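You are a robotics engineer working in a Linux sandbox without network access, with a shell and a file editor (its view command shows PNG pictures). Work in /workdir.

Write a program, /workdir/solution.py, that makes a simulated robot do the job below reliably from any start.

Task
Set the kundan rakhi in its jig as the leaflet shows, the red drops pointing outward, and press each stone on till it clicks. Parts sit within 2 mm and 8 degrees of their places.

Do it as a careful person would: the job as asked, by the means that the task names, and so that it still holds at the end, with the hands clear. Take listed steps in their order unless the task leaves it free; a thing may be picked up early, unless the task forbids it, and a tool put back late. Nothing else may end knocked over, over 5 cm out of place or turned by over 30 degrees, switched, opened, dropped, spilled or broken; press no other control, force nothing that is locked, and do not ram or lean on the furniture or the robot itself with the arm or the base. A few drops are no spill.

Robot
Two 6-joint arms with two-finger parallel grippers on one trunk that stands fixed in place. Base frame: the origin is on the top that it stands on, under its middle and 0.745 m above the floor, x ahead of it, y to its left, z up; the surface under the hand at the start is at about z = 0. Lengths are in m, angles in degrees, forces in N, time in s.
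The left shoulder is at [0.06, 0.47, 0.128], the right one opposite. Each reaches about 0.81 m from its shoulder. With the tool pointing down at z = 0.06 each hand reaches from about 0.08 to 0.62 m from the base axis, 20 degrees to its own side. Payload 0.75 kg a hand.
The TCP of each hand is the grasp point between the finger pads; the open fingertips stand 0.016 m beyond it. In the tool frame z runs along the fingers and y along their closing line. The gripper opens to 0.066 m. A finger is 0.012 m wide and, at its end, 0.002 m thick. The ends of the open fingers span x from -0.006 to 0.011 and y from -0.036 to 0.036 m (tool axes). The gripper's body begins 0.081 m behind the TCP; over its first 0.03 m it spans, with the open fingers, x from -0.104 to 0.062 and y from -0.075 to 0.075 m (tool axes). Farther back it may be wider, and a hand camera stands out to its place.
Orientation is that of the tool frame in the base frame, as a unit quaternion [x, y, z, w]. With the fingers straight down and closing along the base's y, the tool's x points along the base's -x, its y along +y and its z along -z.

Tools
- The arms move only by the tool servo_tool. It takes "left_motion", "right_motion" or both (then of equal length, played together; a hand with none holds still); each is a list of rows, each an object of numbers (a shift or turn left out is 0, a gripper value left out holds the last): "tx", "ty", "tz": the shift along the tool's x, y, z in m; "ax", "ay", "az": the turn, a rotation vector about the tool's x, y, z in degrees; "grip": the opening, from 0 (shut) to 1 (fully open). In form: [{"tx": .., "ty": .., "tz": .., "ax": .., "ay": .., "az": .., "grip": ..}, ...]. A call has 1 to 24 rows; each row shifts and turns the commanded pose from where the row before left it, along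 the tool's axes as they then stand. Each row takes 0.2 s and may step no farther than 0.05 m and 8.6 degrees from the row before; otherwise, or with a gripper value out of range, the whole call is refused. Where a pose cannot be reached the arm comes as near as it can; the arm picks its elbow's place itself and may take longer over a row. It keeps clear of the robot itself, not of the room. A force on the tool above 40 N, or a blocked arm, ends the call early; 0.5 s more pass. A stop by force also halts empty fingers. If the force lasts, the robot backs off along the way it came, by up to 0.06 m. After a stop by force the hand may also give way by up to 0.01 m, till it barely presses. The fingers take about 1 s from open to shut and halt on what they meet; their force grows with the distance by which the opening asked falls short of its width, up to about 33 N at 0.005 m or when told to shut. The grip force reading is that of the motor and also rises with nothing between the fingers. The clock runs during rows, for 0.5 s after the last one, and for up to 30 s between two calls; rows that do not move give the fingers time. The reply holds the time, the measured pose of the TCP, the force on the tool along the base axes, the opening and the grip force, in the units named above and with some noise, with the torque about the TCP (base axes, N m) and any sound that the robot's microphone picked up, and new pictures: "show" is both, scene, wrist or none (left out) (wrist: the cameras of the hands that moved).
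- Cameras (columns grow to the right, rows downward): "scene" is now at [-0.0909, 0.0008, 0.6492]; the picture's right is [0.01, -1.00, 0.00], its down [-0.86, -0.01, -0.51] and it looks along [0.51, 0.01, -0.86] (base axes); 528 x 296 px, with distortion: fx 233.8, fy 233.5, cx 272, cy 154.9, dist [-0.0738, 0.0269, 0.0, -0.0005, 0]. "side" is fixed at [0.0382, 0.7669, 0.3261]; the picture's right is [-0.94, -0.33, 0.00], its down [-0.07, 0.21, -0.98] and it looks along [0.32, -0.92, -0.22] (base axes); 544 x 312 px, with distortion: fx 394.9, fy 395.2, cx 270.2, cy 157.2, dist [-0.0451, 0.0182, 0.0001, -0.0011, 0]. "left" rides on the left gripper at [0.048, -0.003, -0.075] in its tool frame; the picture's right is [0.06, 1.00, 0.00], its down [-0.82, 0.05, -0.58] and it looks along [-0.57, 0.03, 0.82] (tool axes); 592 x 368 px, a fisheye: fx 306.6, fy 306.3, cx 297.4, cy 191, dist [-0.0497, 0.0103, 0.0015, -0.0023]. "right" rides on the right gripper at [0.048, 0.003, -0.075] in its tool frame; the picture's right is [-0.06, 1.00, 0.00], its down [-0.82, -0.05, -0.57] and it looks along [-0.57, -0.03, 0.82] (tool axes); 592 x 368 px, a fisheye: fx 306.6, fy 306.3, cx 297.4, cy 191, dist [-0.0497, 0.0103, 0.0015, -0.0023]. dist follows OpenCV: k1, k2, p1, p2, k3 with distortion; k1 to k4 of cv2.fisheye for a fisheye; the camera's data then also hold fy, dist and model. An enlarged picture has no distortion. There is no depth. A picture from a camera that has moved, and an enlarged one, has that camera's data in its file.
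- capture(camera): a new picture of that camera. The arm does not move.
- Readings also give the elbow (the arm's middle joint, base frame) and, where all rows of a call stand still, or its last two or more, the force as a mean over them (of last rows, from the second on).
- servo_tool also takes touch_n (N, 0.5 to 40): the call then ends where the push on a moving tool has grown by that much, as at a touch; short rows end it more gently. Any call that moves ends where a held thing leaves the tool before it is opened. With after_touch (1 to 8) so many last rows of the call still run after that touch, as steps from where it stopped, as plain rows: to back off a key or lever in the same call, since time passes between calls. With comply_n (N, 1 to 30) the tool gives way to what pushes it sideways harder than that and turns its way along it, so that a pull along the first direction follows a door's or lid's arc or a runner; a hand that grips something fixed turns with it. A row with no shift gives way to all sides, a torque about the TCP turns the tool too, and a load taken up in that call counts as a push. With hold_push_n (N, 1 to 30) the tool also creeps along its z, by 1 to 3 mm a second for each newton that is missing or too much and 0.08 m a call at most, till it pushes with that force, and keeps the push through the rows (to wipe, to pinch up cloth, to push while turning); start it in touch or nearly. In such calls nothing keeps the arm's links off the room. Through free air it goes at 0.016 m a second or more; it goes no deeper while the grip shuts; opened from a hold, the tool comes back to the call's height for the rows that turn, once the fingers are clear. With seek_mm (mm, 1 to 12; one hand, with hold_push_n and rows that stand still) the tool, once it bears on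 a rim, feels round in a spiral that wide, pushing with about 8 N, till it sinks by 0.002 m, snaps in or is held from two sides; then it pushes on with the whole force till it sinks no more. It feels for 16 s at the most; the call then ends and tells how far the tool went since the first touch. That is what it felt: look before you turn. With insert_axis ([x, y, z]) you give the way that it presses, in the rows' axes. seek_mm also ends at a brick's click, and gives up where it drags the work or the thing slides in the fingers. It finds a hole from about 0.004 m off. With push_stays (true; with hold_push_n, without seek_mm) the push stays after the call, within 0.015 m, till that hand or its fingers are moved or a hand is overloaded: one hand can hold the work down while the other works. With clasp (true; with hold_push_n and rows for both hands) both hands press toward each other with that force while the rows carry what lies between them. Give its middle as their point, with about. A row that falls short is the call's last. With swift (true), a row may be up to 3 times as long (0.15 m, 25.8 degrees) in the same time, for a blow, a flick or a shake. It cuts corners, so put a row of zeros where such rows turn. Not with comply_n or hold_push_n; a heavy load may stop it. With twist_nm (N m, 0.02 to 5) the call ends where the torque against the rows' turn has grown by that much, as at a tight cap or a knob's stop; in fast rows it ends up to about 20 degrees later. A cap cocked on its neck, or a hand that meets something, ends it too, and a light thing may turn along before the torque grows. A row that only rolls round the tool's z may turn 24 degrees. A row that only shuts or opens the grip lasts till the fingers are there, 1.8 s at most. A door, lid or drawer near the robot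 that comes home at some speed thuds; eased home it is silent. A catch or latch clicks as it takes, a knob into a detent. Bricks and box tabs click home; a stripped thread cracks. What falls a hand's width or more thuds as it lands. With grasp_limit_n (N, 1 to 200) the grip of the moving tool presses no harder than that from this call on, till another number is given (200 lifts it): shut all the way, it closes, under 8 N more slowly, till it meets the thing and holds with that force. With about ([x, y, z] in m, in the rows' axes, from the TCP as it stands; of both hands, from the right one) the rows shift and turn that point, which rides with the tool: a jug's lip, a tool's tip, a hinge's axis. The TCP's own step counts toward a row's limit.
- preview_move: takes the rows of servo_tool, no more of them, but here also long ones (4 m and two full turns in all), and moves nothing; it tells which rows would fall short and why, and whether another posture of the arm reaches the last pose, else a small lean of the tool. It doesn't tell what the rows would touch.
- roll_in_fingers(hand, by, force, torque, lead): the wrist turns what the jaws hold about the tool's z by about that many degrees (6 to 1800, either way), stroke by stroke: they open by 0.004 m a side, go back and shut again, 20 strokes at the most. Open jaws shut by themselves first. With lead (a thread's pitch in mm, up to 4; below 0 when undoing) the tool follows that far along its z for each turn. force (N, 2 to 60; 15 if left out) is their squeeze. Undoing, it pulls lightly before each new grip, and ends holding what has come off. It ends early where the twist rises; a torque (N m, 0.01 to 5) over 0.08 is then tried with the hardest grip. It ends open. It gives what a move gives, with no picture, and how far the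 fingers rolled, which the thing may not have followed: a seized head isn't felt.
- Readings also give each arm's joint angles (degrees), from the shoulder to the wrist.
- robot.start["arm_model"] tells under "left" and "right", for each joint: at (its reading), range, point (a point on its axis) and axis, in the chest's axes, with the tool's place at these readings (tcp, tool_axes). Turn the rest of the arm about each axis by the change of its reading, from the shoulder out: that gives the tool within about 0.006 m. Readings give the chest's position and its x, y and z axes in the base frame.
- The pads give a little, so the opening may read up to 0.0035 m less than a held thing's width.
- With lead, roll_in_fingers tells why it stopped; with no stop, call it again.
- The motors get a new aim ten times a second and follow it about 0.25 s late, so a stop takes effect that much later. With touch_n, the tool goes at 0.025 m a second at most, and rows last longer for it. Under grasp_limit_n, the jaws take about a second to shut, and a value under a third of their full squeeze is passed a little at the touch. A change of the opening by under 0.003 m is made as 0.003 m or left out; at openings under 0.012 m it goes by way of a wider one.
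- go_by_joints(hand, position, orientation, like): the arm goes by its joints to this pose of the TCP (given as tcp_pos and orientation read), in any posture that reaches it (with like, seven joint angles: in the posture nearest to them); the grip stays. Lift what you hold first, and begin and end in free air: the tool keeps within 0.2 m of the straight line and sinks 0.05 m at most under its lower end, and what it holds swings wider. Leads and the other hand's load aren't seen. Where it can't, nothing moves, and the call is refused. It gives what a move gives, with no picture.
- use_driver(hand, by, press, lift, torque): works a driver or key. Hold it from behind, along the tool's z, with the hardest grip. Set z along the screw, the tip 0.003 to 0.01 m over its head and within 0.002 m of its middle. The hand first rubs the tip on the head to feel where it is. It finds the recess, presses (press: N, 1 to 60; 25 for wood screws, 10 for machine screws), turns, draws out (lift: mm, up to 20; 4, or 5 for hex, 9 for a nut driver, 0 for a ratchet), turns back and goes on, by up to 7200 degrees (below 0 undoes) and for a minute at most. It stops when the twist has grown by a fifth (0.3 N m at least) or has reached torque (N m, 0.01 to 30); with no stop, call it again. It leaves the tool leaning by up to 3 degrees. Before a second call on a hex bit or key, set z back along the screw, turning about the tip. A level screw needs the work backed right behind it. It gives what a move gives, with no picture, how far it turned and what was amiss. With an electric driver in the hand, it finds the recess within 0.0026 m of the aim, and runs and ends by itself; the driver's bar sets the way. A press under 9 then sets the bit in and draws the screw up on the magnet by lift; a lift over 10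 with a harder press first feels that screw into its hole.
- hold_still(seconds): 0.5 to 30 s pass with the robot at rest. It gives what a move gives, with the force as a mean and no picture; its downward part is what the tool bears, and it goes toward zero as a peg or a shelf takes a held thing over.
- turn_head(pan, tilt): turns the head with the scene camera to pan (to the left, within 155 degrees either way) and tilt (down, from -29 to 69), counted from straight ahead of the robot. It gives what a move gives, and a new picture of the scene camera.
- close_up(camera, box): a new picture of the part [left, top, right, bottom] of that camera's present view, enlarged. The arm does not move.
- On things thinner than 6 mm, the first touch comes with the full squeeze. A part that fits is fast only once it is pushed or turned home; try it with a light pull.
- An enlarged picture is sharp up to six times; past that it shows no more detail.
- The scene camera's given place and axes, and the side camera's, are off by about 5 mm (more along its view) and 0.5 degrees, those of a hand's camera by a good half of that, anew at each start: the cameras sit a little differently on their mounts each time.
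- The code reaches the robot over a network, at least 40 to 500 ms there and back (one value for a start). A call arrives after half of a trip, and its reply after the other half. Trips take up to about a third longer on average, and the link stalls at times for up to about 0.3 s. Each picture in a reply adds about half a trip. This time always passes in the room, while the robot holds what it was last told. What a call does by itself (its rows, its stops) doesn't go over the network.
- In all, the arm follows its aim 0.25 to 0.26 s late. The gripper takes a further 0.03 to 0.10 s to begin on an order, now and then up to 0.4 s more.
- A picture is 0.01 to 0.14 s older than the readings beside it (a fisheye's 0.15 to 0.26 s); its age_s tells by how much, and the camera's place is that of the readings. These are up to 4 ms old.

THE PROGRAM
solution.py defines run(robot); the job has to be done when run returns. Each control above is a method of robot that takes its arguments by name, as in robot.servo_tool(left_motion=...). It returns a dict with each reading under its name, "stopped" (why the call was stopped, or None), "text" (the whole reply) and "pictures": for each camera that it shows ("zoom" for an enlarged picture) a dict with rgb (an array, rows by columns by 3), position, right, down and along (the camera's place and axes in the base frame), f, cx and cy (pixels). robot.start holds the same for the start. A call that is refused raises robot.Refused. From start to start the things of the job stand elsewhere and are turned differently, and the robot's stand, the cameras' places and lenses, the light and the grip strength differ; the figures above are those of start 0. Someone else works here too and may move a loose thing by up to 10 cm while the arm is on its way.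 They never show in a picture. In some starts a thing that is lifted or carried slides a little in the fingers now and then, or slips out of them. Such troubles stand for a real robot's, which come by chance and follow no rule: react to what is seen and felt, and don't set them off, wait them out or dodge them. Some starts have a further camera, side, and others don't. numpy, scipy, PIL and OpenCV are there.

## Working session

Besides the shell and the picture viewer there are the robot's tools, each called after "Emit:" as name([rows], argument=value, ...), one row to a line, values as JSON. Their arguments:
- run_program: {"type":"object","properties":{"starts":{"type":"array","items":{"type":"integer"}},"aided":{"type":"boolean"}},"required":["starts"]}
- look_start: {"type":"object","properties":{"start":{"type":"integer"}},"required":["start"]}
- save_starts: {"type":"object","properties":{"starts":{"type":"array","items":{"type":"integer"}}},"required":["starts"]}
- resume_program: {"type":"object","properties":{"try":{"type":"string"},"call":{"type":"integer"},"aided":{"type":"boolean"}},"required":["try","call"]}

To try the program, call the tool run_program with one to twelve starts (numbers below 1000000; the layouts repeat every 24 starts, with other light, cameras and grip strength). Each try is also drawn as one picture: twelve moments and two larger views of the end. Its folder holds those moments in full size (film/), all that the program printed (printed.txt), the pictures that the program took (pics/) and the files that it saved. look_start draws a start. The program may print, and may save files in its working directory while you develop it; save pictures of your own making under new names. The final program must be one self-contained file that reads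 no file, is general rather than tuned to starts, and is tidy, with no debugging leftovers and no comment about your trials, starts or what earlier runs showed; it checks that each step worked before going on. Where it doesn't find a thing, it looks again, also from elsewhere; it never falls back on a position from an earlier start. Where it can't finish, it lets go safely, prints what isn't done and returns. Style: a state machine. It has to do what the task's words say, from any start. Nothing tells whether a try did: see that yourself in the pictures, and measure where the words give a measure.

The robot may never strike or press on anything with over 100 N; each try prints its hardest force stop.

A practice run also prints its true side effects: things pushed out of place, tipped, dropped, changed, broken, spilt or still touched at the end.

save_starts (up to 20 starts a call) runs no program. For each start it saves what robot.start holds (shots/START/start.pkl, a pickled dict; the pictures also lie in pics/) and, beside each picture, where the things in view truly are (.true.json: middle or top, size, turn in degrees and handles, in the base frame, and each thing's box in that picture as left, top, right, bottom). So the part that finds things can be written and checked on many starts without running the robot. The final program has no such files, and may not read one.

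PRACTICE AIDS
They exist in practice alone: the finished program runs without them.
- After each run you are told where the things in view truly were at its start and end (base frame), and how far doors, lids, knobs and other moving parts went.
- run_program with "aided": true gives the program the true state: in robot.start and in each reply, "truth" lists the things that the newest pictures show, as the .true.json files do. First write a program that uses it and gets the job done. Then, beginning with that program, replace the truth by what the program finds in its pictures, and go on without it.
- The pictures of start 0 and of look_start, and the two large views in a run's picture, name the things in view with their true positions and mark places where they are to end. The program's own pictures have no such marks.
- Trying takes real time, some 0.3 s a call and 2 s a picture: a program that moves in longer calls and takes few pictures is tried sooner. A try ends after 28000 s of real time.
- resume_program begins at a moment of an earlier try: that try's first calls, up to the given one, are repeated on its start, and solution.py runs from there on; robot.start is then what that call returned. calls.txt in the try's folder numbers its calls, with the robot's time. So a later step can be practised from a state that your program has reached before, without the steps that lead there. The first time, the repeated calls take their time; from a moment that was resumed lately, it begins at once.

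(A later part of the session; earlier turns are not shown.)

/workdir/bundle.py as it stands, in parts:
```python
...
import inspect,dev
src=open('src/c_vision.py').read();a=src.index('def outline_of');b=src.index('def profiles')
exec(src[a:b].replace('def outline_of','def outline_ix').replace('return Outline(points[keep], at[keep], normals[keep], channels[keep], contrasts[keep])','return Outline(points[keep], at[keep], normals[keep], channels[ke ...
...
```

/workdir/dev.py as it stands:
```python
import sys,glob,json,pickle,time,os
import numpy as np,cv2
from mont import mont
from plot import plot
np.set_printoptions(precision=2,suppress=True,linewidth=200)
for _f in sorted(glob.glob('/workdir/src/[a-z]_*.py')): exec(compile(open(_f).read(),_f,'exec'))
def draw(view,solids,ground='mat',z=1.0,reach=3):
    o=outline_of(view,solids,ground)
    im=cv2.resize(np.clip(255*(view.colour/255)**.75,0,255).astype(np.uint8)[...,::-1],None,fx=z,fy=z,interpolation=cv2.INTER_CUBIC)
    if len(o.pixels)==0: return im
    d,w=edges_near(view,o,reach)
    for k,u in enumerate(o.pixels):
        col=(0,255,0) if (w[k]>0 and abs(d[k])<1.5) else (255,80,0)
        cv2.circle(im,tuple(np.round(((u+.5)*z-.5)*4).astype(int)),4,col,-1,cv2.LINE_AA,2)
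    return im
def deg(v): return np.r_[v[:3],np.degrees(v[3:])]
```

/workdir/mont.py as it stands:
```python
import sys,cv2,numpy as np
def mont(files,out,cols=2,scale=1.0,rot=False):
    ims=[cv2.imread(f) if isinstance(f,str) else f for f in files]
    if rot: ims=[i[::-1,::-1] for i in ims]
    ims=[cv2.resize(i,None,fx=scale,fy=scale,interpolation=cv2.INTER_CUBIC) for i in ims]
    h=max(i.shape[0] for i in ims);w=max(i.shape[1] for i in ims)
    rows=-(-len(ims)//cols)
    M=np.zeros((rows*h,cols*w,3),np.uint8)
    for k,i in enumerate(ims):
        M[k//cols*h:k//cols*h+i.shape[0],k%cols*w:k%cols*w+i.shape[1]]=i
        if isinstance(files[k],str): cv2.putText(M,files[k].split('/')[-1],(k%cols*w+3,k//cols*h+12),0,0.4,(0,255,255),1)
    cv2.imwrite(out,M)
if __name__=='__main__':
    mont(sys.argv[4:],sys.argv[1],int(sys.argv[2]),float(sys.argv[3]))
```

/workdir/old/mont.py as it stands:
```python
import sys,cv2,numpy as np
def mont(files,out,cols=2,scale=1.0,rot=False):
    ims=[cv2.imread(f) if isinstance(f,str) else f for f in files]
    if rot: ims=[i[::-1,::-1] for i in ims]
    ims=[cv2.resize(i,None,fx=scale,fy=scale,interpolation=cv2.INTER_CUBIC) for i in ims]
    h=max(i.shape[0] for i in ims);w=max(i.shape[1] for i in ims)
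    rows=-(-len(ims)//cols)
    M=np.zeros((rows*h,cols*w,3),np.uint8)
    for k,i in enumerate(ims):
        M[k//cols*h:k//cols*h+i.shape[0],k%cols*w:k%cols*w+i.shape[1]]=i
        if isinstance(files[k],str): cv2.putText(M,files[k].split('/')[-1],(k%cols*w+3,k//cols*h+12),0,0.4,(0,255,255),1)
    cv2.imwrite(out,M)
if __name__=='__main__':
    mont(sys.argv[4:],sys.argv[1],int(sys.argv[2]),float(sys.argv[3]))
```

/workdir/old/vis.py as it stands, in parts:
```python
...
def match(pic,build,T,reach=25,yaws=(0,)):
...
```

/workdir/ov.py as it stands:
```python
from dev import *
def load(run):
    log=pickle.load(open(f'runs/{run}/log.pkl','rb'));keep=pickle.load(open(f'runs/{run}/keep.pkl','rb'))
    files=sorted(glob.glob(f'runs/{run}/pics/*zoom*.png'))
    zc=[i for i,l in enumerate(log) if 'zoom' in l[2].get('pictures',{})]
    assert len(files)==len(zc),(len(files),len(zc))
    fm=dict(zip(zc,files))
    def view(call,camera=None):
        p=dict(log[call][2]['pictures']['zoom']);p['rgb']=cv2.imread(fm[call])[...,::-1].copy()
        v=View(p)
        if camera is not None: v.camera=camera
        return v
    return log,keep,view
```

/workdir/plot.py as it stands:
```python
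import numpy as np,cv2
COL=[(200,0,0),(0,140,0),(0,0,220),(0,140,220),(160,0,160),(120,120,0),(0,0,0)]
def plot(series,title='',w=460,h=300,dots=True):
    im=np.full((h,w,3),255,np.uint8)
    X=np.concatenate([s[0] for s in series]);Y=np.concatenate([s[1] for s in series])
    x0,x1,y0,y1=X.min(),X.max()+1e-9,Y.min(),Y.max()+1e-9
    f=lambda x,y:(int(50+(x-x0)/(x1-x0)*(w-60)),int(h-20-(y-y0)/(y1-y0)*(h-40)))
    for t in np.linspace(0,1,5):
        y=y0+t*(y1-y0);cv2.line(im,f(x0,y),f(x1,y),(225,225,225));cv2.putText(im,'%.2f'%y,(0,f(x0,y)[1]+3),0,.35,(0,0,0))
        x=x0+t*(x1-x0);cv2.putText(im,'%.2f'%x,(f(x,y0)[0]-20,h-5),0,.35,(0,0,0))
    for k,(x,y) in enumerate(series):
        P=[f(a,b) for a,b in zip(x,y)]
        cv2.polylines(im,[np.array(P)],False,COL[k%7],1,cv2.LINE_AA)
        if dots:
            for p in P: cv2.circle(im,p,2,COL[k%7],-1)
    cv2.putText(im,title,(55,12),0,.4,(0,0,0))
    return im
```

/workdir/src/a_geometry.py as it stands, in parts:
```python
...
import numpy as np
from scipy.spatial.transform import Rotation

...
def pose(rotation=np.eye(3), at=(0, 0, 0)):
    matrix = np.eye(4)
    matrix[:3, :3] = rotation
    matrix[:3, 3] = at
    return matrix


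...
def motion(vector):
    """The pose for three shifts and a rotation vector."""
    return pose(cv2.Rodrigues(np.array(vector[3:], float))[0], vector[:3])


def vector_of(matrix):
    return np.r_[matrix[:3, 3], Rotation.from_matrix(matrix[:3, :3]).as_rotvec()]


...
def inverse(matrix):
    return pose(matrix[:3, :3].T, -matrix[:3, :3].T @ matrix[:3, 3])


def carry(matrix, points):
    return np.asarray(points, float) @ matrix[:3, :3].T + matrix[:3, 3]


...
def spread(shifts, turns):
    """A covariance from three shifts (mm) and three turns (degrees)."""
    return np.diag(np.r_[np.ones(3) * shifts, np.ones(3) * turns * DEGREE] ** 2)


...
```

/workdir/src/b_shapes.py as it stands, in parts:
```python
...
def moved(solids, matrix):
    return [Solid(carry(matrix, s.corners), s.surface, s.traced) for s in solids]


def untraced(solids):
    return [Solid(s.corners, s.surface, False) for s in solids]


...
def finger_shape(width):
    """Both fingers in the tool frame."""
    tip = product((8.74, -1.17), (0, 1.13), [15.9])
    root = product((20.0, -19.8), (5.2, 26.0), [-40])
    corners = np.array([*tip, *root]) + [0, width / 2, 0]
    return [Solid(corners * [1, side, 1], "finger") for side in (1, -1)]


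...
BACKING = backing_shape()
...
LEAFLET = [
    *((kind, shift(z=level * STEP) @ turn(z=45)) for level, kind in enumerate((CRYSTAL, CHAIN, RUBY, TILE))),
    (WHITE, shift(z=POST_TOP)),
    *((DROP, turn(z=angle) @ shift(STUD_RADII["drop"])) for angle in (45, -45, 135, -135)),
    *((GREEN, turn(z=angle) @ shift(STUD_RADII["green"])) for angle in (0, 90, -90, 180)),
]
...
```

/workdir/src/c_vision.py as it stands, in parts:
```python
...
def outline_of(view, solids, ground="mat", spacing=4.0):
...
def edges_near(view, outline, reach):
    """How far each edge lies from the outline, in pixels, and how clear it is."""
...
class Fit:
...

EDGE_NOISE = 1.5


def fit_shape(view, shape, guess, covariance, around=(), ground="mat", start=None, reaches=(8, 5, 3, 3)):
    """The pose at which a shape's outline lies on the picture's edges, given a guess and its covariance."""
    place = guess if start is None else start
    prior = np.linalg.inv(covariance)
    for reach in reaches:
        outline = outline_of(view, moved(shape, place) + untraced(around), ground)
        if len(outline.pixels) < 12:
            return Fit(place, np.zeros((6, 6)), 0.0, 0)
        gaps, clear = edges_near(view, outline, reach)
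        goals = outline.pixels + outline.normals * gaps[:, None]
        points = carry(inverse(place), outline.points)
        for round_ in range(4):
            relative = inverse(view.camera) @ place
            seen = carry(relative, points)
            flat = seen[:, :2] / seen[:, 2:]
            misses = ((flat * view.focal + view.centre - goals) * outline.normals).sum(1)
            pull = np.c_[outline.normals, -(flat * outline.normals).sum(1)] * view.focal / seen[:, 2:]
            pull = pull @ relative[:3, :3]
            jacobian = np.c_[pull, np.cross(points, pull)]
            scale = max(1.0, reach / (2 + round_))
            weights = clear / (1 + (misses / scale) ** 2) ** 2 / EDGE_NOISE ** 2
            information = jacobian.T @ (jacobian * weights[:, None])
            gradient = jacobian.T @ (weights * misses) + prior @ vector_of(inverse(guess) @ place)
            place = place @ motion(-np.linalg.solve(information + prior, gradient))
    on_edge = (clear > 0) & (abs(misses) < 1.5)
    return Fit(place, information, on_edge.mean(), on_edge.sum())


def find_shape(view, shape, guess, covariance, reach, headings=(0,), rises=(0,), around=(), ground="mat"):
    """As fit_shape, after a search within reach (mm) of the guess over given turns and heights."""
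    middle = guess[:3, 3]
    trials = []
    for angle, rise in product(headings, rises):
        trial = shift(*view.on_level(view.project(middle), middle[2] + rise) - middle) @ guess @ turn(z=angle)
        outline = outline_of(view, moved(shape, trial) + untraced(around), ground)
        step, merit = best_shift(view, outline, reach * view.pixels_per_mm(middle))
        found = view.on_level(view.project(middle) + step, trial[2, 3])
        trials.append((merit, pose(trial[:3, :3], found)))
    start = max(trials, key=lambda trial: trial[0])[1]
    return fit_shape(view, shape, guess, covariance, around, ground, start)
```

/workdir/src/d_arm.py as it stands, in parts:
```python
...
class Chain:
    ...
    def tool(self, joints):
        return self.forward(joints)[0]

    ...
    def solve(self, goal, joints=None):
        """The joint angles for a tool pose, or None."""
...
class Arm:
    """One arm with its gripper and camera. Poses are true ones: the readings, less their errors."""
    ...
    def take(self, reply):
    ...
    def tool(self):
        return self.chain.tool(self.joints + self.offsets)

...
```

```bash
cd /workdir && cat > an20.py <<'EOF'
from dev import *
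# heights of parts at take (rel. felt) and changes in hand
for f in sorted(glob.glob('runs/02[34]*/keep.pkl')):
    keep=pickle.load(open(f,'rb'));print(f)
    for step in range(13):
        ks=[k for k in keep if k['step']==step]
        s=''
        for k in ks:
            if k['tag'].startswith('locate') and k['support']>.38 or k['tag'].startswith('take'):
                s+=' %s%.1f'%(k['tag'][0],k['pose'][2,3]-k['backing'][2,3]+7)
            elif 'held' in k['tag']:
                h=inverse(k['tool'])@k['pose'];g=inverse(k['tool'])@k['guess']
                s+=' | h(%.1f %.1f %.1f)'%tuple((h-g)[:3,3])
        print(' ',step,s[:190])
EOF
python3 an20.py; cat v1.py
```

```text
runs/023_start0/keep.pkl
  0  l0.3 t-0.1 t-0.2 t0.0 t-0.4 | h(0.0 0.3 -0.2)
  1  l0.4 t0.1 t-0.1 | h(0.2 -0.1 0.1)
  2  l-0.4 t0.1 t-0.2 t0.1 t0.1 | h(0.1 0.4 -0.0)
  3  l0.8 t0.2 t0.2 | h(-0.0 -0.0 -0.0)
  4  l1.0 t1.1 t0.7 | h(0.8 -0.4 1.5)
  5  l1.1 t1.3 t1.4 t1.2 t1.2 | h(0.4 0.2 -0.2)
  6  l0.5 t0.4 t0.5 | h(0.0 -0.3 0.9)
  7  l1.2 t0.3 t0.4 t0.9 t0.5 | h(-0.3 -0.1 0.1)
  8  l0.8 t0.7 t0.7 t1.0 t0.9 | h(-0.3 0.3 -0.7)
  9  l0.3 t0.3 t0.3 | h(-0.6 -0.1 0.1)
  10  l0.5 t0.7 t0.4 | h(1.0 0.1 2.1)
  11  l0.1 t0.9 t0.4 | h(0.3 -0.1 -0.8)
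  12  l0.8 t1.1 t1.5 | h(0.3 0.4 0.1)
runs/023_start13/keep.pkl
  0  l-0.8 l17.9 l18.0
  1 
  2 
  3 
  4 
  5 
  6 
  7 
  8 
  9 
  10 
  11 
  12 
runs/023_start4/keep.pkl
  0  l-6.9 l-2.3 l-6.5 t-1.4 l-6.6 l2.8 l-6.0 l2.9 t-4.4 l-5.9 l-1.7 l-5.4 t-0.3 l-6.8 l-2.5 l-0.9 t-0.0 l-7.1 l-0.5 l-1.2 t-0.1 l-6.6 l-2.3 l-6.3 t-0.9 l-7.2 l0.7 l-6.9 t-4.3 l-6.7 l4.9 l-0.4
  1 
  2 
  3 
  4 
  5 
  6 
  7 
  8 
  9 
  10 
  11 
  12 
runs/023_start8/keep.pkl
  0  l-0.6 t-0.6 t0.3 | h(0.2 -0.1 -0.9)
  1  l-1.1 t0.1 t-0.1 | h(-0.0 0.4 -1.7) l1.6 l9.4 l12.1 l13.0 l13.1 l13.1 t10.4 l-0.4 l13.3 l5.2 l13.4 l13.4 l13.3 t11.9 t12.5 l2.8 l15.5 l17.9 l15.2 l15.6 l15.5 t18.5 l1.9 l15.0 l17.6 l15.1 l1
  2 
  3 
  4 
  5 
  6 
  7 
  8 
  9 
  10 
  11 
  12 
runs/024_start1/keep.pkl
  0  l-0.4 t-0.4 t-0.4 | h(0.2 -0.0 -0.0) | h(-0.1 0.0 0.0)
  1  l-0.3 t-0.6 t-0.5 | h(0.0 -0.5 -0.4) | h(-0.3 -0.1 0.6)
  2  l-0.9 t-0.9 t-1.1 | h(-0.0 -0.1 -0.5) | h(-0.0 -0.3 -0.0)
  3  l-0.2 t-0.3 t-0.4 | h(0.2 0.0 -0.3) | h(0.2 0.0 0.2)
  4  l-0.0 t0.1 t-0.0 | h(-0.1 0.1 -0.1) | h(-0.1 -0.4 -0.0)
  5  l-0.5 t-0.0 t-0.2 t0.1 t-0.1 | h(-0.0 0.2 -0.5) | h(-0.1 -0.2 0.3)
  6  l-0.0 t0.3 t0.2 t-0.1 t-0.2 | h(-0.1 0.3 0.1) | h(-0.3 -0.2 0.4)
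  7  l-0.1 t-0.1 t-0.1 | h(-0.3 -0.2 0.0) | h(-0.4 0.4 0.5)
  8  l0.3 t0.1 t-0.3 | h(-0.3 -0.2 -0.8) | h(-0.1 0.3 -0.4) | h(-0.3 0.1 0.5)
  9  l0.3 t0.2 t-0.3 | h(0.9 0.1 0.2) | h(-0.4 -0.0 -0.4) | h(-0.2 -0.1 -0.3)
  10  l-0.2 t-0.3 t-0.5 | h(-0.2 0.1 -0.3) | h(-0.2 0.2 -0.2)
  11  l-0.1 t0.0 t0.2 | h(0.5 0.2 -0.4) | h(-0.1 0.4 -0.0)
  12  l0.2 t-0.1 t0.4 | h(-0.1 0.0 -0.7) | h(0.1 -0.1 -0.3)
runs/024_start13/keep.pkl
  0  l1.3 t0.2 t0.1 t-0.1 t-0.1 t-0.0 t-0.9 | h(-0.1 -0.1 -1.0) | h(0.6 -0.3 -0.3)
  1  l-1.3 t-0.6 t-0.4 | h(0.6 0.0 -0.8) | h(0.3 -0.1 -0.8)
  2  l-0.0 t0.3 t0.1 | h(0.2 -0.1 -1.0) | h(0.0 -0.1 -0.4)
  3  l-0.7 t-0.5 t-0.5 | h(-0.3 -0.2 -0.0) | h(0.1 0.2 0.3)
  4  l0.9 t1.2 t1.0 t0.7 t1.0 | h(0.2 -0.2 -0.3) | h(-0.1 0.1 0.0)
  5  l0.3 t0.5 t0.7 | h(-0.3 -0.2 0.7) | h(0.1 -0.2 0.4)
  6  l0.9 t1.5 t1.3 | h(-0.3 0.2 0.1) | h(-0.1 0.3 0.5)
  7  l0.4 t0.9 t0.7 t0.9 t0.6 | h(-0.1 0.0 1.2) | h(0.2 0.2 0.9)
  8  l0.8 t1.0 t0.9 t0.8 t1.0 | h(-0.1 0.1 -0.5) | h(0.4 0.1 -0.3)
  9  l0.1 t0.0 t0.3 | h(0.3 0.1 -0.7) | h(0.1 0.0 -0.2)
  10  l0.3 t0.7 t0.5 | h(0.4 -0.2 0.6) | h(0.3 -0.1 0.5)
  11  l0.7 t0.6 t1.0 | h(1.0 0.0 -0.3) | h(0.5 -0.0 -0.6)
  12  l0.8 t1.1 t1.1 | h(-0.2 0.2 -0.3) | h(0.2 0.1 -0.4)
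runs/024_start4/keep.pkl
  0  l0.5 t-0.4 t0.1 | h(0.2 -0.1 0.2) | h(-0.1 0.1 0.4)
  1  l-1.5 t-1.0 t-0.9 | h(1.5 0.3 -1.7) | h(0.2 -0.1 -0.8) | h(-0.1 0.1 -0.2) | h(0.1 0.2 0.1) | h(-0.4 -0.1 0.6) | h(-0.1 -0.0 -0.2) | h(-0.3 0.5 0.7) | h(0.1 -0.0 -0.1) | h(-0.2 0.1 0.7) l-1.
  2  l0.3 t0.2 t0.1 | h(0.3 -0.1 0.2) | h(-0.1 0.0 0.2)
  3  l-0.2 t-0.3 t-0.2 | h(0.4 -0.1 0.4) | h(-0.2 0.1 0.2)
  4  l0.9 t1.4 t1.1 | h(0.1 0.1 -0.2) | h(-0.1 0.3 0.4)
  5  l0.9 t1.2 t1.3 | h(-0.1 0.3 -0.2) | h(-0.8 0.1 0.8)
  6  l0.9 t1.8 t1.6 | h(-0.2 -0.2 0.4) | h(-0.3 -0.1 1.1)
  7  l0.4 t0.6 t0.8 | h(-1.0 -0.2 1.0) | h(-0.4 0.0 0.6)
  8  l1.2 t1.4 t1.0 | h(0.4 -0.2 -1.2) | h(0.3 0.3 0.2) | h(-0.4 0.1 0.6)
  9  l0.3 t0.4 t0.4 | h(0.2 0.3 -0.3) | h(-0.6 0.4 0.5)
  10  l0.7 t1.3 t0.9 | h(-0.2 0.2 -0.1) | h(-0.4 0.1 0.6)
  11  l0.6 t1.1 t1.0 t0.8 t0.7 | h(-0.2 -0.0 -0.5) | h(-0.1 0.1 0.4)
  12  l1.4 t1.6 t1.5 | h(0.4 0.1 0.4) | h(-0.1 0.1 0.2)
runs/024_start8/keep.pkl
  0  l0.2 t0.1 t0.2 t0.4 t0.4 | h(-0.4 0.3 -0.2) | h(0.3 0.1 0.4)
  1  l-1.2 t-0.5 t0.1 | h(1.5 0.2 -0.8) | h(0.7 -0.1 -0.6)
  2  l0.5 t0.5 t0.4 | h(0.0 -0.1 -0.5) | h(0.4 0.3 -0.0)
  3  l-2.1 t-1.9 t-0.1 | h(0.2 0.1 -0.5) | h(0.7 0.3 -0.0)
  4  l0.3 t0.4 t0.3 | h(0.1 -0.1 -0.3) | h(0.4 0.1 -0.2)
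  5  l0.1 t-0.1 t-0.1 | h(-0.1 0.1 0.5) | h(0.3 -0.3 0.4)
  6  l0.2 t0.2 t0.3 | h(-0.0 0.2 -0.1) | h(0.1 0.4 0.5)
  7  l0.3 t0.3 t0.7 | h(-0.2 0.1 1.6) | h(0.3 0.2 0.9)
  8  l0.4 t0.5 t-0.1 | h(0.8 -0.4 -1.0) | h(0.7 0.1 -0.5) | h(0.2 0.2 0.2)
  9  l-1.0 t-0.4 t-0.1 | h(0.0 0.3 -0.5) | h(0.4 0.2 0.0)
  10  l0.5 t0.1 t1.1 | h(0.5 0.2 -0.3) | h(0.8 0.3 0.3)
  11  l0.2 t-0.2 t0.0 | h(0.3 0.2 -0.4) | h(0.6 0.6 -0.1)
  12  l0.5 t1.0 t1.1 t1.0 t0.8 | h(-0.1 0.1 -0.2) | h(0.4 0.1 -0.0)
from ov import *
import sys
ims=[]
for spec in sys.argv[1:]:
    run,call,*n=spec.split(':');call=int(call);n=int(n[0]) if n else 0
    log,keep,view=load(run)
    k=[k for k in keep if k['call']==call][n]
    kind=[K for K in KINDS.values() if K.name==k['kind']][0]
    v=view(call,k['camera'])
    if 'backing' in k['tag'] or 'calib' in k['tag']:
        sh=moved(BACKING+untraced([s for kk,se in LEAFLET[:k['step']] for s in moved(kk.shape,se)]),k['pose'])
    else: sh=moved(kind.shape,k['pose'])
    ar=moved(finger_shape(k['width']),k['tool'])
    im=draw(v,sh+untraced(ar),z=1.0)
    im=cv2.resize(im,(700,700),interpolation=cv2.INTER_AREA) if im.shape[0]>700 else cv2.resize(im,(700,700))
    cv2.putText(im,f"{spec} {k['tag']} {k['support']:.2f}",(5,20),0,.6,(255,255,255),2)
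    ims.append(im)
while len(ims)%2: ims.append(ims[0]*0)
cv2.imwrite('pics/v1.png',np.vstack([np.hstack(ims[i:i+2]) for i in range(0,len(ims),2)]))
```

```bash
cd /workdir && sed -n '/choose 1 /,/lower 1 /p' runs/024_start4/notes.txt | head -30 | cut -c1-150; python3 v1.py 024_start4:81 024_start4:87 024_start4:89 024_start4:95 2>&1 | tail -3
```

```text
[71 126s] choose 1 ball chain border
[71 126s]   plan right 0.6 0.0 [252.29  71.51  19.2 ] tilt 8
[71 126s] locate 1 ball chain border
[73 131s]    locate [-0.47  2.91 -1.53 -0.42 -0.06 -0.36] 0.66 175
[73 131s] take 1 ball chain border
[75 133s]    take/correct_part [-0.31 -0.57  0.51 -1.48 -0.25 -0.03] 0.62 300
[82 142s]   settled 1.3 [-0.22 -0.43 -4.24] [-0.63 -0.42  0.55] 562
[83 142s]    take/correct_part [-0.08 -0.17  0.43  0.05  0.06  0.14] 0.59 279
[84 145s]    width -1.3 sunk 0.3
[84 145s] bring 1 ball chain border
[87 150s]    bring/held [-0.34 -1.73  1.52 -1.09 -0.38 -0.27] 0.69 230
[89 152s]    bring/held [ 0.11 -0.32  0.8  -0.18 -0.19 -0.15] 0.74 254
[90 152s]    bring/backing [ 0.08  0.01  0.22 -0.22  0.05 -0.06] 0.84 206
[94 158s]   settled 1 [ 0.43 -0.66  0.32] [-0.38  0.03 -0.05] 378
[95 158s]    bring/held [-0.08  0.02  0.24 -0.13  0.08  0.15] 0.64 216
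[95 158s]    hover [-0.35 -0.18  5.61 -0.24  0.16  0.01]
[95 158s] lower 1 ball chain border
    k=[k for k in keep if k['call']==call][n]
      ~~~~~~~~~~~~~~~~~~~~~~~~~~~~~~~~~~~~^^^
IndexError: list index out of range
```

```bash
cd /workdir && python3 v1.py 024_start4:83 024_start4:87 024_start4:89 024_start4:95 2>&1 | tail -3
```

```text
(no output)
```

View /workdir/pics/v1.png

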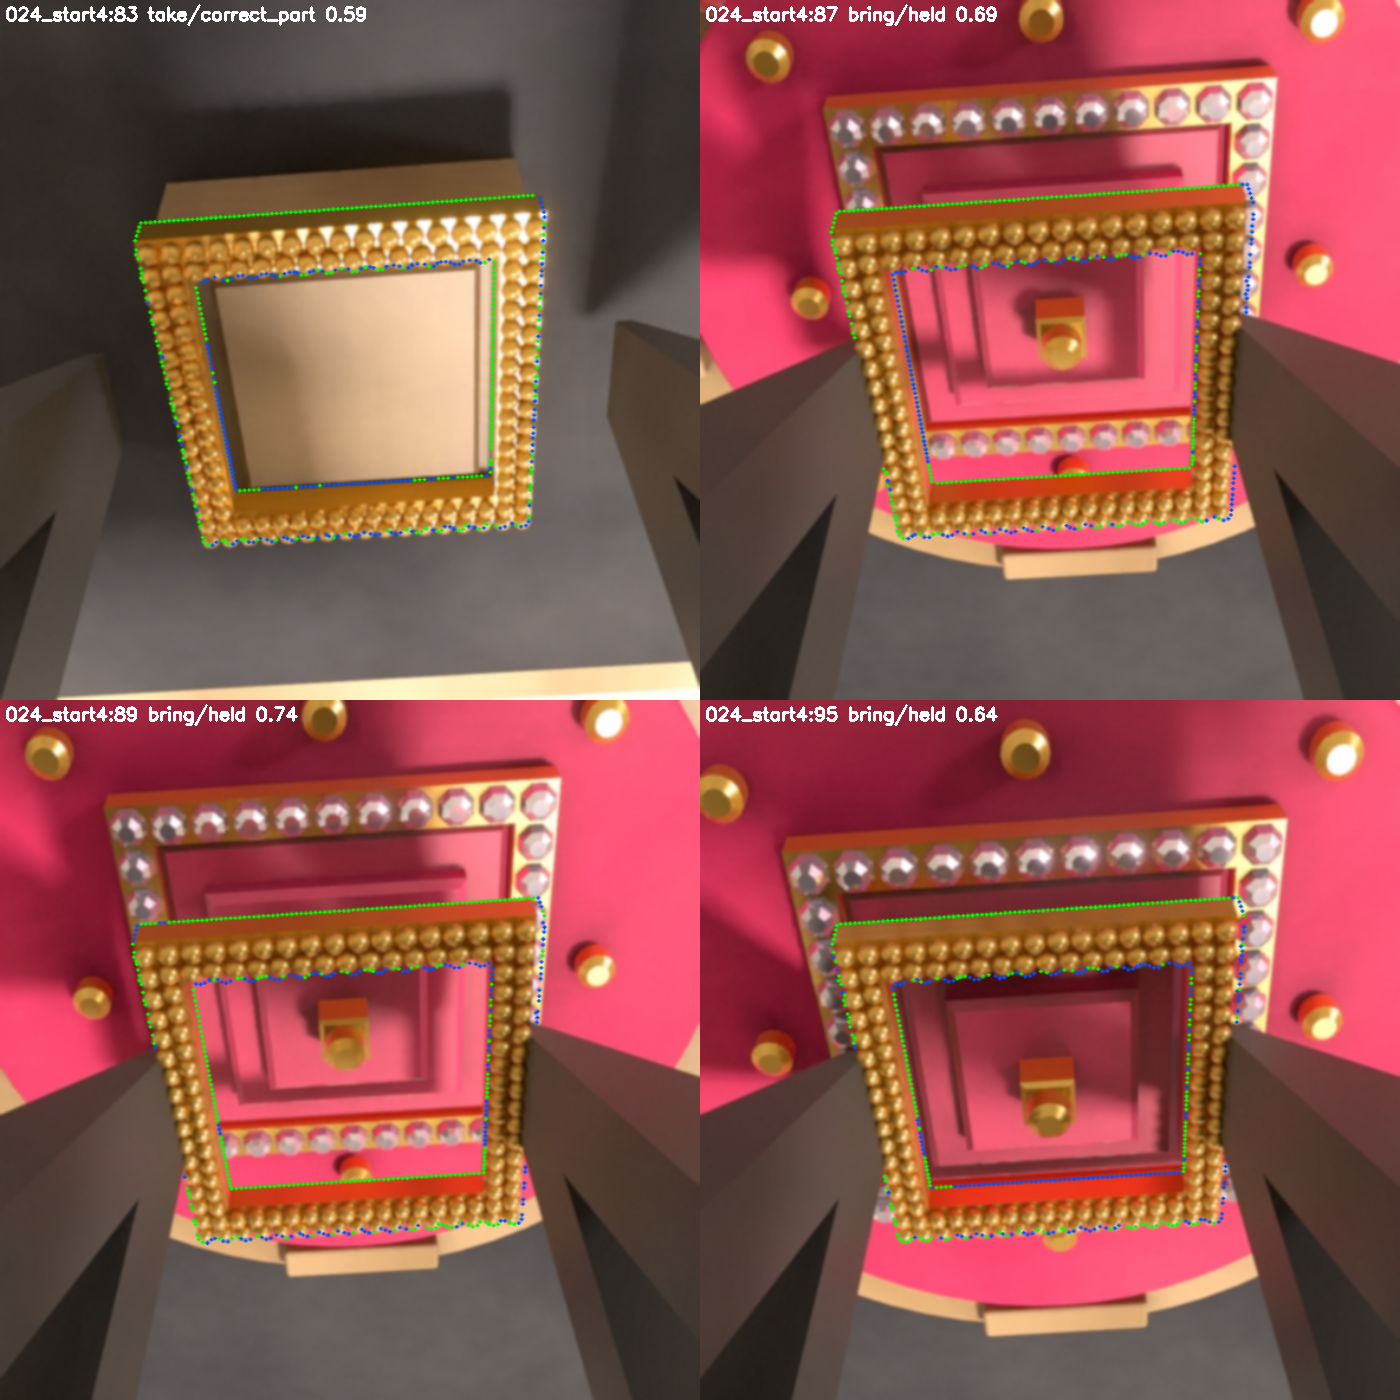

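```bash
cd /workdir && cat > an21.py <<'EOF'
from ov import *
import re
def cases(run):
    log,keep,view=load(run)
    out=[]
    for step in range(4,13):
        ks=[k for k in keep if k['step']==step]
        held=[k for k in ks if 'held' in k['tag']]
        if not held: continue
        h=held[-1];side=h['side']
        snap=[i for i,l in enumerate(log) if i>h['call'] and i<h['call']+25 and 'snap' in str(l[2].get('heard'))]
        if not snap: continue
        class R: start=log[0][2]
        A=Arm(R,side)
        # offsets from the kept tool
        A.take(log[h['call']-1][2]);off=A.chain.solve(h['tool'],A.joints)-A.joints
        A.take(log[snap[0]+1][2]);T=A.chain.tool(A.joints+off)
        B=[k for k in ks if k['tag']=='bring/backing'][-1]['pose']
        seat=B@LEAFLET[step][1]
        true=(inverse(T)@seat)[:3,3]
        tk=[k for k in ks if k['tag'].startswith('take')][-1]
        first=[k for k in held if k['call']>tk['call']][0]
        g=(inverse(first['tool'])@first['guess'])[:3,3]
        lev=tk['pose'][2,3]-tk['backing'][2,3]+7
        out.append(dict(run=run,step=step,true=true,take=g,lev=lev,fit=(inverse(h['tool'])@h['pose'])[:3,3],h=h,tk=tk,view=view,held=[k for k in held if k['call']>tk['call']]))
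    return out
if __name__=='__main__':
  for run in '023_start0 024_start1 024_start13 024_start4 024_start8'.split():
    cs=cases(run)
    for c in cs: print(run,c['step'],'take-true',c['take']-c['true'],'lev %.1f'%c['lev'],'level-true %.1f'%(c['take'][2]+c['lev']-c['true'][2]),'held-true',c['fit']-c['true'])
EOF
python3 an21.py
```

```text
023_start0 4 take-true [ 0.43 -0.94 -1.11] lev 0.7 level-true -0.4 held-true [ 1.26 -1.29  0.35]
023_start0 5 take-true [ 0.55 -0.47 -0.36] lev 1.2 level-true 0.8 held-true [ 0.99 -0.31 -0.56]
023_start0 6 take-true [ 0.24  0.4  -1.39] lev 0.5 level-true -0.9 held-true [ 0.25  0.14 -0.49]
023_start0 7 take-true [ 0.09 -0.62  0.43] lev 0.5 level-true 0.9 held-true [-0.23 -0.76  0.5 ]
023_start0 8 take-true [0.03 0.   0.13] lev 0.9 level-true 1.1 held-true [-0.28  0.27 -0.57]
023_start0 9 take-true [ 1.4   0.35 -0.79] lev 0.3 level-true -0.5 held-true [ 0.82  0.3  -0.73]
023_start0 10 take-true [ 0.08 -0.54 -3.33] lev 0.4 level-true -2.9 held-true [ 1.05 -0.42 -1.28]
023_start0 11 take-true [ 0.38  0.05 -0.77] lev 0.4 level-true -0.3 held-true [ 0.72 -0.07 -1.55]
023_start0 12 take-true [-0.86 -0.66 -0.04] lev 1.5 level-true 1.5 held-true [-0.57 -0.25  0.11]
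024_start1 4 take-true [ 0.24 -0.5  -0.47] lev -0.0 level-true -0.5 held-true [ 0.1  -0.83 -0.75]
024_start1 5 take-true [ 1.04 -0.71  0.1 ] lev -0.1 level-true -0.0 held-true [ 0.82 -0.54  0.12]
024_start1 6 take-true [-0.08 -0.61  0.07] lev -0.2 level-true -0.1 held-true [-0.35 -0.33  0.55]
024_start1 7 take-true [0.65 0.28 0.39] lev -0.1 level-true 0.3 held-true [0.22 0.05 0.84]
024_start1 8 take-true [ 0.67  0.11 -0.08] lev -0.3 level-true -0.4 held-true [ 0.01 -0.14 -0.07]
024_start1 9 take-true [-0.49  1.6  -0.33] lev -0.3 level-true -0.6 held-true [ 0.41  1.72 -0.22]
024_start1 10 take-true [ 0.41 -0.08 -1.39] lev -0.5 level-true -1.9 held-true [ 0.24  0.02 -1.68]
024_start1 11 take-true [ 0.03 -0.14 -0.51] lev 0.2 level-true -0.4 held-true [ 0.38  0.   -0.44]
024_start1 12 take-true [ 0.06 -0.36  0.6 ] lev 0.4 level-true 1.0 held-true [-0.01 -0.33 -0.05]
024_start13 4 take-true [ 0.36  0.35 -0.1 ] lev 1.0 level-true 0.9 held-true [ 0.37  0.26 -0.19]
024_start13 5 take-true [ 1.51 -0.19  0.17] lev 0.7 level-true 0.8 held-true [ 1.21 -0.35  0.95]
024_start13 6 take-true [ 0.44  0.09 -0.35] lev 1.3 level-true 1.0 held-true [-0.09  0.26  0.48]
024_start13 7 take-true [0.42 1.38 1.56] lev 0.6 level-true 2.1 held-true [0.32 1.41 2.9 ]
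024_start13 8 take-true [ 0.71 -0.15  0.66] lev 1.0 level-true 1.7 held-true [ 0.55 -0.17  0.37]
024_start13 9 take-true [-0.42 -0.86  0.47] lev 0.3 level-true 0.8 held-true [-0.21 -0.83  0.08]
024_start13 10 take-true [ 0.34  0.26 -0.35] lev 0.5 level-true 0.2 held-true [0.65 0.01 0.43]
024_start13 11 take-true [-0.42  0.03 -0.7 ] lev 1.0 level-true 0.3 held-true [ 0.56  0.05 -0.98]
024_start13 12 take-true [ 0.29 -0.81  0.43] lev 1.1 level-true 1.5 held-true [ 0.25 -0.56 -0.16]
024_start4 4 take-true [ 0.25 -0.34  0.54] lev 1.1 level-true 1.6 held-true [ 0.12 -0.04  0.28]
024_start4 5 take-true [-0.04 -0.51  0.09] lev 1.3 level-true 1.4 held-true [-0.31 -0.22  0.34]
024_start4 6 take-true [ 0.14  0.16 -0.46] lev 1.6 level-true 1.1 held-true [-0.36 -0.07  0.6 ]
024_start4 7 take-true [0.92 0.59 0.42] lev 0.8 level-true 1.2 held-true [-0.01  0.39  1.34]
024_start4 8 take-true [-0.56  0.31  0.4 ] lev 1.0 level-true 1.4 held-true [-0.47  0.04 -0.03]
024_start4 9 take-true [-0.33 -0.64  0.23] lev 0.4 level-true 0.6 held-true [-0.11 -0.39 -0.02]
024_start4 10 take-true [-0.58  0.18 -0.05] lev 0.9 level-true 0.8 held-true [-0.86  0.34  0.17]
024_start4 11 take-true [ 0.1  -0.38 -0.26] lev 0.7 level-true 0.4 held-true [-0.15 -0.42 -0.54]
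024_start4 12 take-true [-0.66 -0.73 -0.34] lev 1.5 level-true 1.1 held-true [-0.18 -0.58 -0.28]
024_start8 4 take-true [ 0.04 -0.3  -0.17] lev 0.3 level-true 0.1 held-true [ 0.24 -0.31 -0.69]
024_start8 5 take-true [ 0.15 -1.13  0.11] lev -0.1 level-true 0.0 held-true [ 0.05 -1.06  0.49]
024_start8 6 take-true [-0.2  -0.3   0.33] lev 0.3 level-true 0.6 held-true [-0.33 -0.13  0.57]
024_start8 7 take-true [ 0.31  1.1  -0.68] lev 0.7 level-true 0.0 held-true [0.08 1.24 0.92]
024_start8 8 take-true [-0.57  0.5   0.24] lev -0.1 level-true 0.1 held-true [ 0.02 -0.03 -0.25]
024_start8 9 take-true [ 0.08 -1.16  0.29] lev -0.1 level-true 0.2 held-true [ 0.06 -0.83 -0.01]
024_start8 10 take-true [-0.01 -0.19  0.31] lev 1.1 level-true 1.4 held-true [0.5  0.02 0.01]
024_start8 11 take-true [-0.47  0.19 -0.2 ] lev 0.0 level-true -0.2 held-true [-0.09  0.39 -0.83]
024_start8 12 take-true [ 0.17 -0.04 -0.11] lev 0.8 level-true 0.7 held-true [ 0.07  0.1  -0.47]
```

```bash
cd /workdir && python3 - <<'EOF'
import re
p='src/c_vision.py';s=open(p).read()
a=s.index('EDGE_NOISE = 1.5');b=s.index('def find_shape')
new='''EDGE_NOISE = 1.5
EDGE_BIAS = 1.0


def fit_shape(view, shape, guess, covariance, around=(), ground="mat", start=None, reaches=(8, 5, 3, 3)):
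    """The pose at which a shape's outline lies on the picture's edges, given a guess and its covariance.
    Blur and glare make things look a little fat or thin, so each kind of edge may be off as a whole."""
    place, biases = guess if start is None else start, np.zeros(4)
    prior = block_diag(np.linalg.inv(covariance), np.eye(4) / EDGE_BIAS ** 2)
    for reach in reaches:
        outline = outline_of(view, moved(shape, place) + untraced(around), ground)
        if len(outline.pixels) < 12:
            return Fit(place, np.zeros((6, 6)), 0.0, 0)
        gaps, clear = edges_near(view, outline, reach)
        goals = outline.pixels + outline.normals * gaps[:, None]
        points = carry(inverse(place), outline.points)
        for round_ in range(4):
            relative = inverse(view.camera) @ place
            seen = carry(relative, points)
            flat = seen[:, :2] / seen[:, 2:]
            misses = ((flat * view.focal + view.centre - goals) * outline.normals).sum(1) + biases[outline.channels]
            pull = np.c_[outline.normals, -(flat * outline.normals).sum(1)] * view.focal / seen[:, 2:]
            pull = pull @ relative[:3, :3]
            jacobian = np.c_[pull, np.cross(points, pull), np.eye(4)[outline.channels]]
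            scale = max(1.0, reach / (2 + round_))
            weights = clear / (1 + (misses / scale) ** 2) ** 2 / EDGE_NOISE ** 2
            normal = jacobian.T @ (jacobian * weights[:, None]) + prior
            gradient = jacobian.T @ (weights * misses) + prior @ np.r_[vector_of(inverse(guess) @ place), biases]
            step = -np.linalg.solve(normal, gradient)
            place, biases = place @ motion(step[:6]), biases + step[6:]
    on_edge = (clear > 0) & (abs(misses) < 1.5)
    information = np.linalg.inv(np.linalg.inv(normal)[:6, :6]) - prior[:6, :6]
    global LAST_BIAS; LAST_BIAS = biases  #D
    return Fit(place, information, on_edge.mean(), on_edge.sum())


'''
open(p,'w').write(s[:a]+new+s[b:])
p='src/a_geometry.py';s=open(p).read()
s=s.replace("from scipy.spatial","from scipy.linalg import block_diag\nfrom scipy.spatial")
open(p,'w').write(s)
EOF
cat > t7.py <<'EOF'
from ov import *
import dev, an21
def scene(k,withrakhi=True):
    built=[s for kk,se in LEAFLET[:k['step']] for s in moved(kk.shape if kk.is_stone else untraced(kk.shape),se)]
    return moved(finger_shape(k['width']),k['tool'])+moved(BACKING+built,k['backing'])
def refit(k,view,cov,guess=None,reach=3):
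    kind=LEAFLET[k['step']][0]
    return find_shape(view(k['call'],k['camera']),kind.shape,k['guess'] if guess is None else guess,cov,reach,around=scene(k))
runs='023_start0 023_start8 024_start1 024_start13 024_start4 024_start8'.split()
if __name__=='__main__':
  for run in runs:
    log,keep,view=load(run)
    for step in range(4):
        ks=[k for k in keep if k['step']==step]
        held=[k for k in ks if 'held' in k['tag']][:3]
        if not held: continue
        takes=[k for k in ks if k['tag'].startswith('take') and k['call']<held[0]['call']][-2:]
        g=inverse(held[0]['tool'])@held[0]['guess']
        for eb in (0.01,1.0):
            dev.EDGE_BIAS=eb;s=''
            for k in takes:
                f=refit(k,view,spread(2,(0.5,0.5,3)));s+=' t%5.1f(%.2f)'%(f.pose[2,3]-k['backing'][2,3]+7,f.support)
            for k in held:
                f=refit(k,view,spread(1,(2,2,20)),k['tool']@g);s+=' | %5.1f %5.1f %5.1f (%.2f) b%s'%(*((inverse(k['tool'])@f.pose)-g)[:3,3],f.support,np.round(dev.LAST_BIAS[[0,3]],1))
            print(run[4:],step,eb,s)
EOF
python3 t7.py
```

```text
start0 0 0.01  t  0.0(0.63) t -0.4(0.64) |   0.0   0.3  -0.2 (0.64) b[-0. -0.]
start0 0 1.0  t  0.1(0.66) t -0.2(0.65) |   0.1   0.2  -0.3 (0.66) b[-0.1 -0.5]
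start0 1 0.01  t  0.1(0.68) t -0.1(0.64) |   0.2  -0.1   0.1 (0.72) b[-0. -0.]
start0 1 1.0  t  1.0(0.76) t  0.4(0.67) |   0.2  -0.1   0.0 (0.76) b[-0.8 -0.2]
start0 2 0.01  t  0.1(0.70) t  0.1(0.66) |   0.1   0.4  -0.0 (0.68) b[ 0. -0.]
start0 2 1.0  t -0.2(0.74) t -0.1(0.70) |   0.1   0.4  -0.1 (0.67) b[ 0.4 -0.2]
start0 3 0.01  t  0.2(0.79) t  0.2(0.76) |  -0.0  -0.0  -0.0 (0.85) b[ 0. -0.]
start0 3 1.0  t  0.8(0.87) t  0.7(0.83) |   0.0  -0.0  -0.1 (0.89) b[ 0.  -0.2]
start8 0 0.01  t -0.6(0.72) t  0.3(0.73) |   0.2  -0.1  -0.9 (0.71) b[-0. -0.]
start8 0 1.0  t -0.6(0.73) t  0.2(0.73) |   0.2  -0.1  -0.9 (0.73) b[-0.2 -0. ]
start8 1 0.01  t  0.1(0.80) t -0.1(0.80) |  -0.0   0.4  -1.7 (0.71) b[-0.  0.]
start8 1 1.0  t  0.1(0.80) t -0.1(0.80) |  -0.0   0.4  -1.7 (0.72) b[-0.1 -0. ]
start1 0 0.01  t -0.4(0.81) t -0.4(0.79) |   0.2  -0.0  -0.0 (0.77) b[ 0. -0.] |   0.2   0.0  -0.0 (0.81) b[ 0. -0.]
start1 0 1.0  t -0.4(0.78) t -0.3(0.76) |   0.2  -0.0  -0.1 (0.78) b[ 0.3 -0.5] |   0.2  -0.0  -0.1 (0.83) b[ 0.3 -0.5]
start1 1 0.01  t -0.6(0.75) t -0.5(0.74) |   0.0  -0.5  -0.4 (0.74) b[-0. -0.] |  -0.2  -0.3   0.3 (0.66) b[-0.  0.]
start1 1 1.0  t -0.4(0.82) t -0.1(0.80) |   0.1  -0.5  -0.6 (0.79) b[ 0.2 -0.6] |  -0.0  -0.4  -0.3 (0.72) b[-1.  -0.5]
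start1 2 0.01  t -0.9(0.75) t -1.1(0.72) |  -0.0  -0.1  -0.5 (0.73) b[-0.  0.] |  -0.0  -0.1  -0.6 (0.78) b[-0.  0.]
start1 2 1.0  t -1.0(0.77) t -1.2(0.76) |  -0.1  -0.1  -0.5 (0.73) b[-0.3  0.2] |  -0.1  -0.1  -0.5 (0.78) b[-0.3  0.1]
start1 3 0.01  t -0.3(0.80) t -0.4(0.84) |   0.2   0.0  -0.3 (0.89) b[0. 0.] |   0.2   0.0  -0.3 (0.88) b[0. 0.]
start1 3 1.0  t -0.4(0.80) t -0.4(0.85) |   0.2   0.0  -0.2 (0.89) b[0.  0.2] |   0.2   0.0  -0.2 (0.89) b[0.  0.2]
start13 0 0.01  t -0.0(0.76) t -0.9(0.72) |  -0.1  -0.1  -1.0 (0.70) b[-0.  0.] |  -0.1  -0.1  -0.9 (0.73) b[-0.  0.]
start13 0 1.0  t  0.0(0.82) t -0.9(0.78) |  -0.2  -0.1  -0.9 (0.72) b[-0.4  0.1] |  -0.2  -0.2  -0.8 (0.74) b[-0.5  0.2]
start13 1 0.01  t -0.6(0.76) t -0.4(0.82) |   0.6   0.0  -0.8 (0.69) b[0. 0.] |   0.7   0.0  -0.9 (0.70) b[ 0. -0.]
start13 1 1.0  t -0.7(0.76) t -0.4(0.81) |   0.6  -0.0  -0.7 (0.69) b[0.2 0.2] |   0.6   0.0  -0.7 (0.70) b[ 0.4 -0.1]
start13 2 0.01  t  0.3(0.63) t  0.1(0.62) |   0.2  -0.1  -1.0 (0.62) b[-0.  0.] |   0.0  -0.1  -0.8 (0.60) b[0. 0.]
start13 2 1.0  t  0.1(0.62) t  0.0(0.63) |   0.2  -0.1  -1.1 (0.64) b[-0.1 -0. ] |   0.0  -0.1  -0.9 (0.60) b[0.  0.1]
start13 3 0.01  t -0.5(0.75) t -0.5(0.68) |  -0.3  -0.2  -0.0 (0.77) b[ 0. -0.] |  -0.3  -0.2   0.0 (0.76) b[-0. -0.]
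start13 3 1.0  t -0.4(0.75) t -0.5(0.69) |  -0.3  -0.2  -0.2 (0.79) b[ 0.  -0.2] |  -0.2  -0.2  -0.2 (0.78) b[-0.6 -0.2]
start4 0 0.01  t -0.4(0.75) t  0.1(0.73) |   0.2  -0.1   0.1 (0.68) b[-0. -0.] |   0.1  -0.1   0.2 (0.75) b[-0. -0.]
start4 0 1.0  t -0.2(0.80) t  0.2(0.75) |   0.2  -0.0   0.1 (0.67) b[-0.  -0.2] |   0.1  -0.0   0.2 (0.75) b[-0.2 -0.1]
start4 1 0.01  t -1.0(0.63) t -1.0(0.63) |   1.5   0.3  -1.7 (0.69) b[ 0. -0.] |   1.0   0.0  -0.6 (0.69) b[ 0. -0.] |   1.6   0.3  -1.8 (0.66) b[-0. -0.]
start4 1 1.0  t -0.7(0.72) t -0.6(0.64) |   1.6   0.3  -1.8 (0.68) b[-0.6 -0.7] |   1.1   0.0  -0.6 (0.71) b[-0.  -0.2] |   1.5   0.2  -1.5 (0.66) b[-0.2 -0.8]
start4 2 0.01  t  0.2(0.65) t  0.1(0.65) |   0.3  -0.1   0.2 (0.66) b[-0.  0.] |   0.4  -0.1  -0.0 (0.62) b[0. 0.]
start4 2 1.0  t -0.0(0.69) t -0.1(0.67) |   0.2  -0.1   0.2 (0.68) b[-0.1  0.6] |   0.4  -0.2  -0.1 (0.65) b[0.  0.4]
start4 3 0.01  t -0.3(0.66) t -0.2(0.60) |   0.4  -0.1   0.4 (0.74) b[ 0. -0.] |   0.4  -0.1   0.3 (0.77) b[-0. -0.]
start4 3 1.0  t -0.4(0.66) t -0.2(0.60) |   0.5  -0.1   0.1 (0.77) b[ 0.  -0.4] |   0.5  -0.1   0.2 (0.78) b[-0.5 -0.1]
start8 0 0.01  t  0.4(0.69) t  0.4(0.68) |  -0.4   0.3  -0.2 (0.71) b[-0. -0.] |  -0.5   0.3  -0.1 (0.69) b[-0.  0.]
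start8 0 1.0  t  0.3(0.76) t  0.3(0.75) |  -0.5   0.3  -0.2 (0.73) b[-0.3  0. ] |  -0.5   0.3  -0.0 (0.72) b[-0.4  0.1]
start8 1 0.01  t -0.5(0.81) t  0.1(0.79) |   1.5   0.2  -0.8 (0.75) b[0. 0.] |   1.5   0.1  -0.8 (0.69) b[ 0. -0.]
start8 1 1.0  t -0.5(0.82) t  0.0(0.81) |   1.5   0.2  -0.9 (0.74) b[ 0.  -0.1] |   1.4   0.1  -0.7 (0.70) b[ 0.3 -0.2]
start8 2 0.01  t  0.5(0.65) t  0.4(0.61) |   0.0  -0.1  -0.5 (0.73) b[0. 0.] |  -0.0  -0.1  -0.3 (0.69) b[0. 0.]
start8 2 1.0  t  0.5(0.65) t  0.4(0.62) |   0.0  -0.1  -0.5 (0.73) b[0.  0.1] |  -0.0  -0.1  -0.4 (0.69) b[ 0. -0.]
start8 3 0.01  t -1.9(0.76) t -0.1(0.71) |   0.2   0.1  -0.5 (0.80) b[ 0. -0.] |   0.2   0.1  -0.5 (0.82) b[0. 0.]
start8 3 1.0  t -2.0(0.75) t -0.1(0.70) |   0.2   0.1  -0.5 (0.81) b[ 0. -0.] |   0.2   0.1  -0.5 (0.82) b[0.1 0.1]
```

```bash
cd /workdir && cp old/src_024/c_vision.py old/src_024/a_geometry.py src/ && cat > an22.py <<'EOF'
from dev import *
import re
R=[];P=[]
for run in '023_start0 024_start1 024_start13 024_start4 024_start8'.split():
    keep=pickle.load(open(f'runs/{run}/keep.pkl','rb'));state=None;rows=[]
    for l in open(f'runs/{run}/notes.txt'):
        m=re.match(r'\[(\d+) \d+s\] (\w+) (\d+)',l)
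        if m: state,step=m[2],int(m[3]);n=0
        m=re.match(r'\[(\d+) \d+s\] +creep \[(.*)\] (\S+)',l)
        if m and state in('press','lower'):
            k=[k for k in keep if k['call']<=int(m[1])][-1]
            u=k['tool'][:2,3]-[60,470 if k['side']=='left' else -470];r=np.linalg.norm(u);u/=r
            g=np.array(m[2].split(),float)
            if n==0: base=float(m[3])
            rows.append([n,g[:2]@u,np.cross(np.r_[u,0],g)[2],g[2]+(1 if state=='press' else 1.5),float(m[3]),base,r,step]);n+=1
    rows=np.array(rows);R.append(rows)
    free=rows[(rows[:,3]>3.3)&(rows[:,7]!=1)]
    print(run,len(free),'push',np.percentile(free[:,4],[0,10,50,90,100]),'rel',np.percentile(free[:,4]-free[:,5],[50,90,100]))
R=np.vstack(R);R=R[R[:,7]!=1]
for lo,hi in((5.5,9),(4.5,5.5),(3.3,4.5),(2.3,3.3),(0,2.3)):
    s=R[(R[:,3]>lo)&(R[:,3]<=hi)&(R[:,0]>0)]
    print(lo,hi,len(s),'radial %.2f %.2f'%(s[:,1].mean(),s[:,1].std()),'tang %.2f %.2f'%(s[:,2].mean(),s[:,2].std()),'push',np.percentile(s[:,4],[50,90,100]))
EOF
python3 an22.py
```

```text
023_start0 33 push [-3.8  -1.56  0.2   3.58  4.4 ] rel [0.  2.1 4.1]
024_start1 44 push [-1.8  -0.97  0.5   4.1  13.3 ] rel [ 0.2   3.66 10.2 ]
024_start13 28 push [-0.4   1.75  3.45  4.3   4.5 ] rel [0.   0.43 0.7 ]
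024_start4 27 push [2.4  2.8  3.7  4.24 4.6 ] rel [0.   1.08 2.2 ]
024_start8 29 push [-2.3   1.26  3.3   3.9   4.5 ] rel [0.   1.16 4.1 ]
5.5 9 25 radial 0.37 0.70 tang -0.19 0.25 push [2.2  3.82 4.4 ]
4.5 5.5 30 radial 0.32 0.55 tang -0.25 0.37 push [ 3.    4.24 12.2 ]
3.3 4.5 46 radial 0.23 0.58 tang -0.20 0.40 push [ 2.9  4.3 13.3]
2.3 3.3 50 radial 0.13 0.43 tang -0.26 0.32 push [2.75 4.4  5.5 ]
0 2.3 85 radial 0.14 0.40 tang -0.16 0.35 push [ 3.6   5.86 11.2 ]
```

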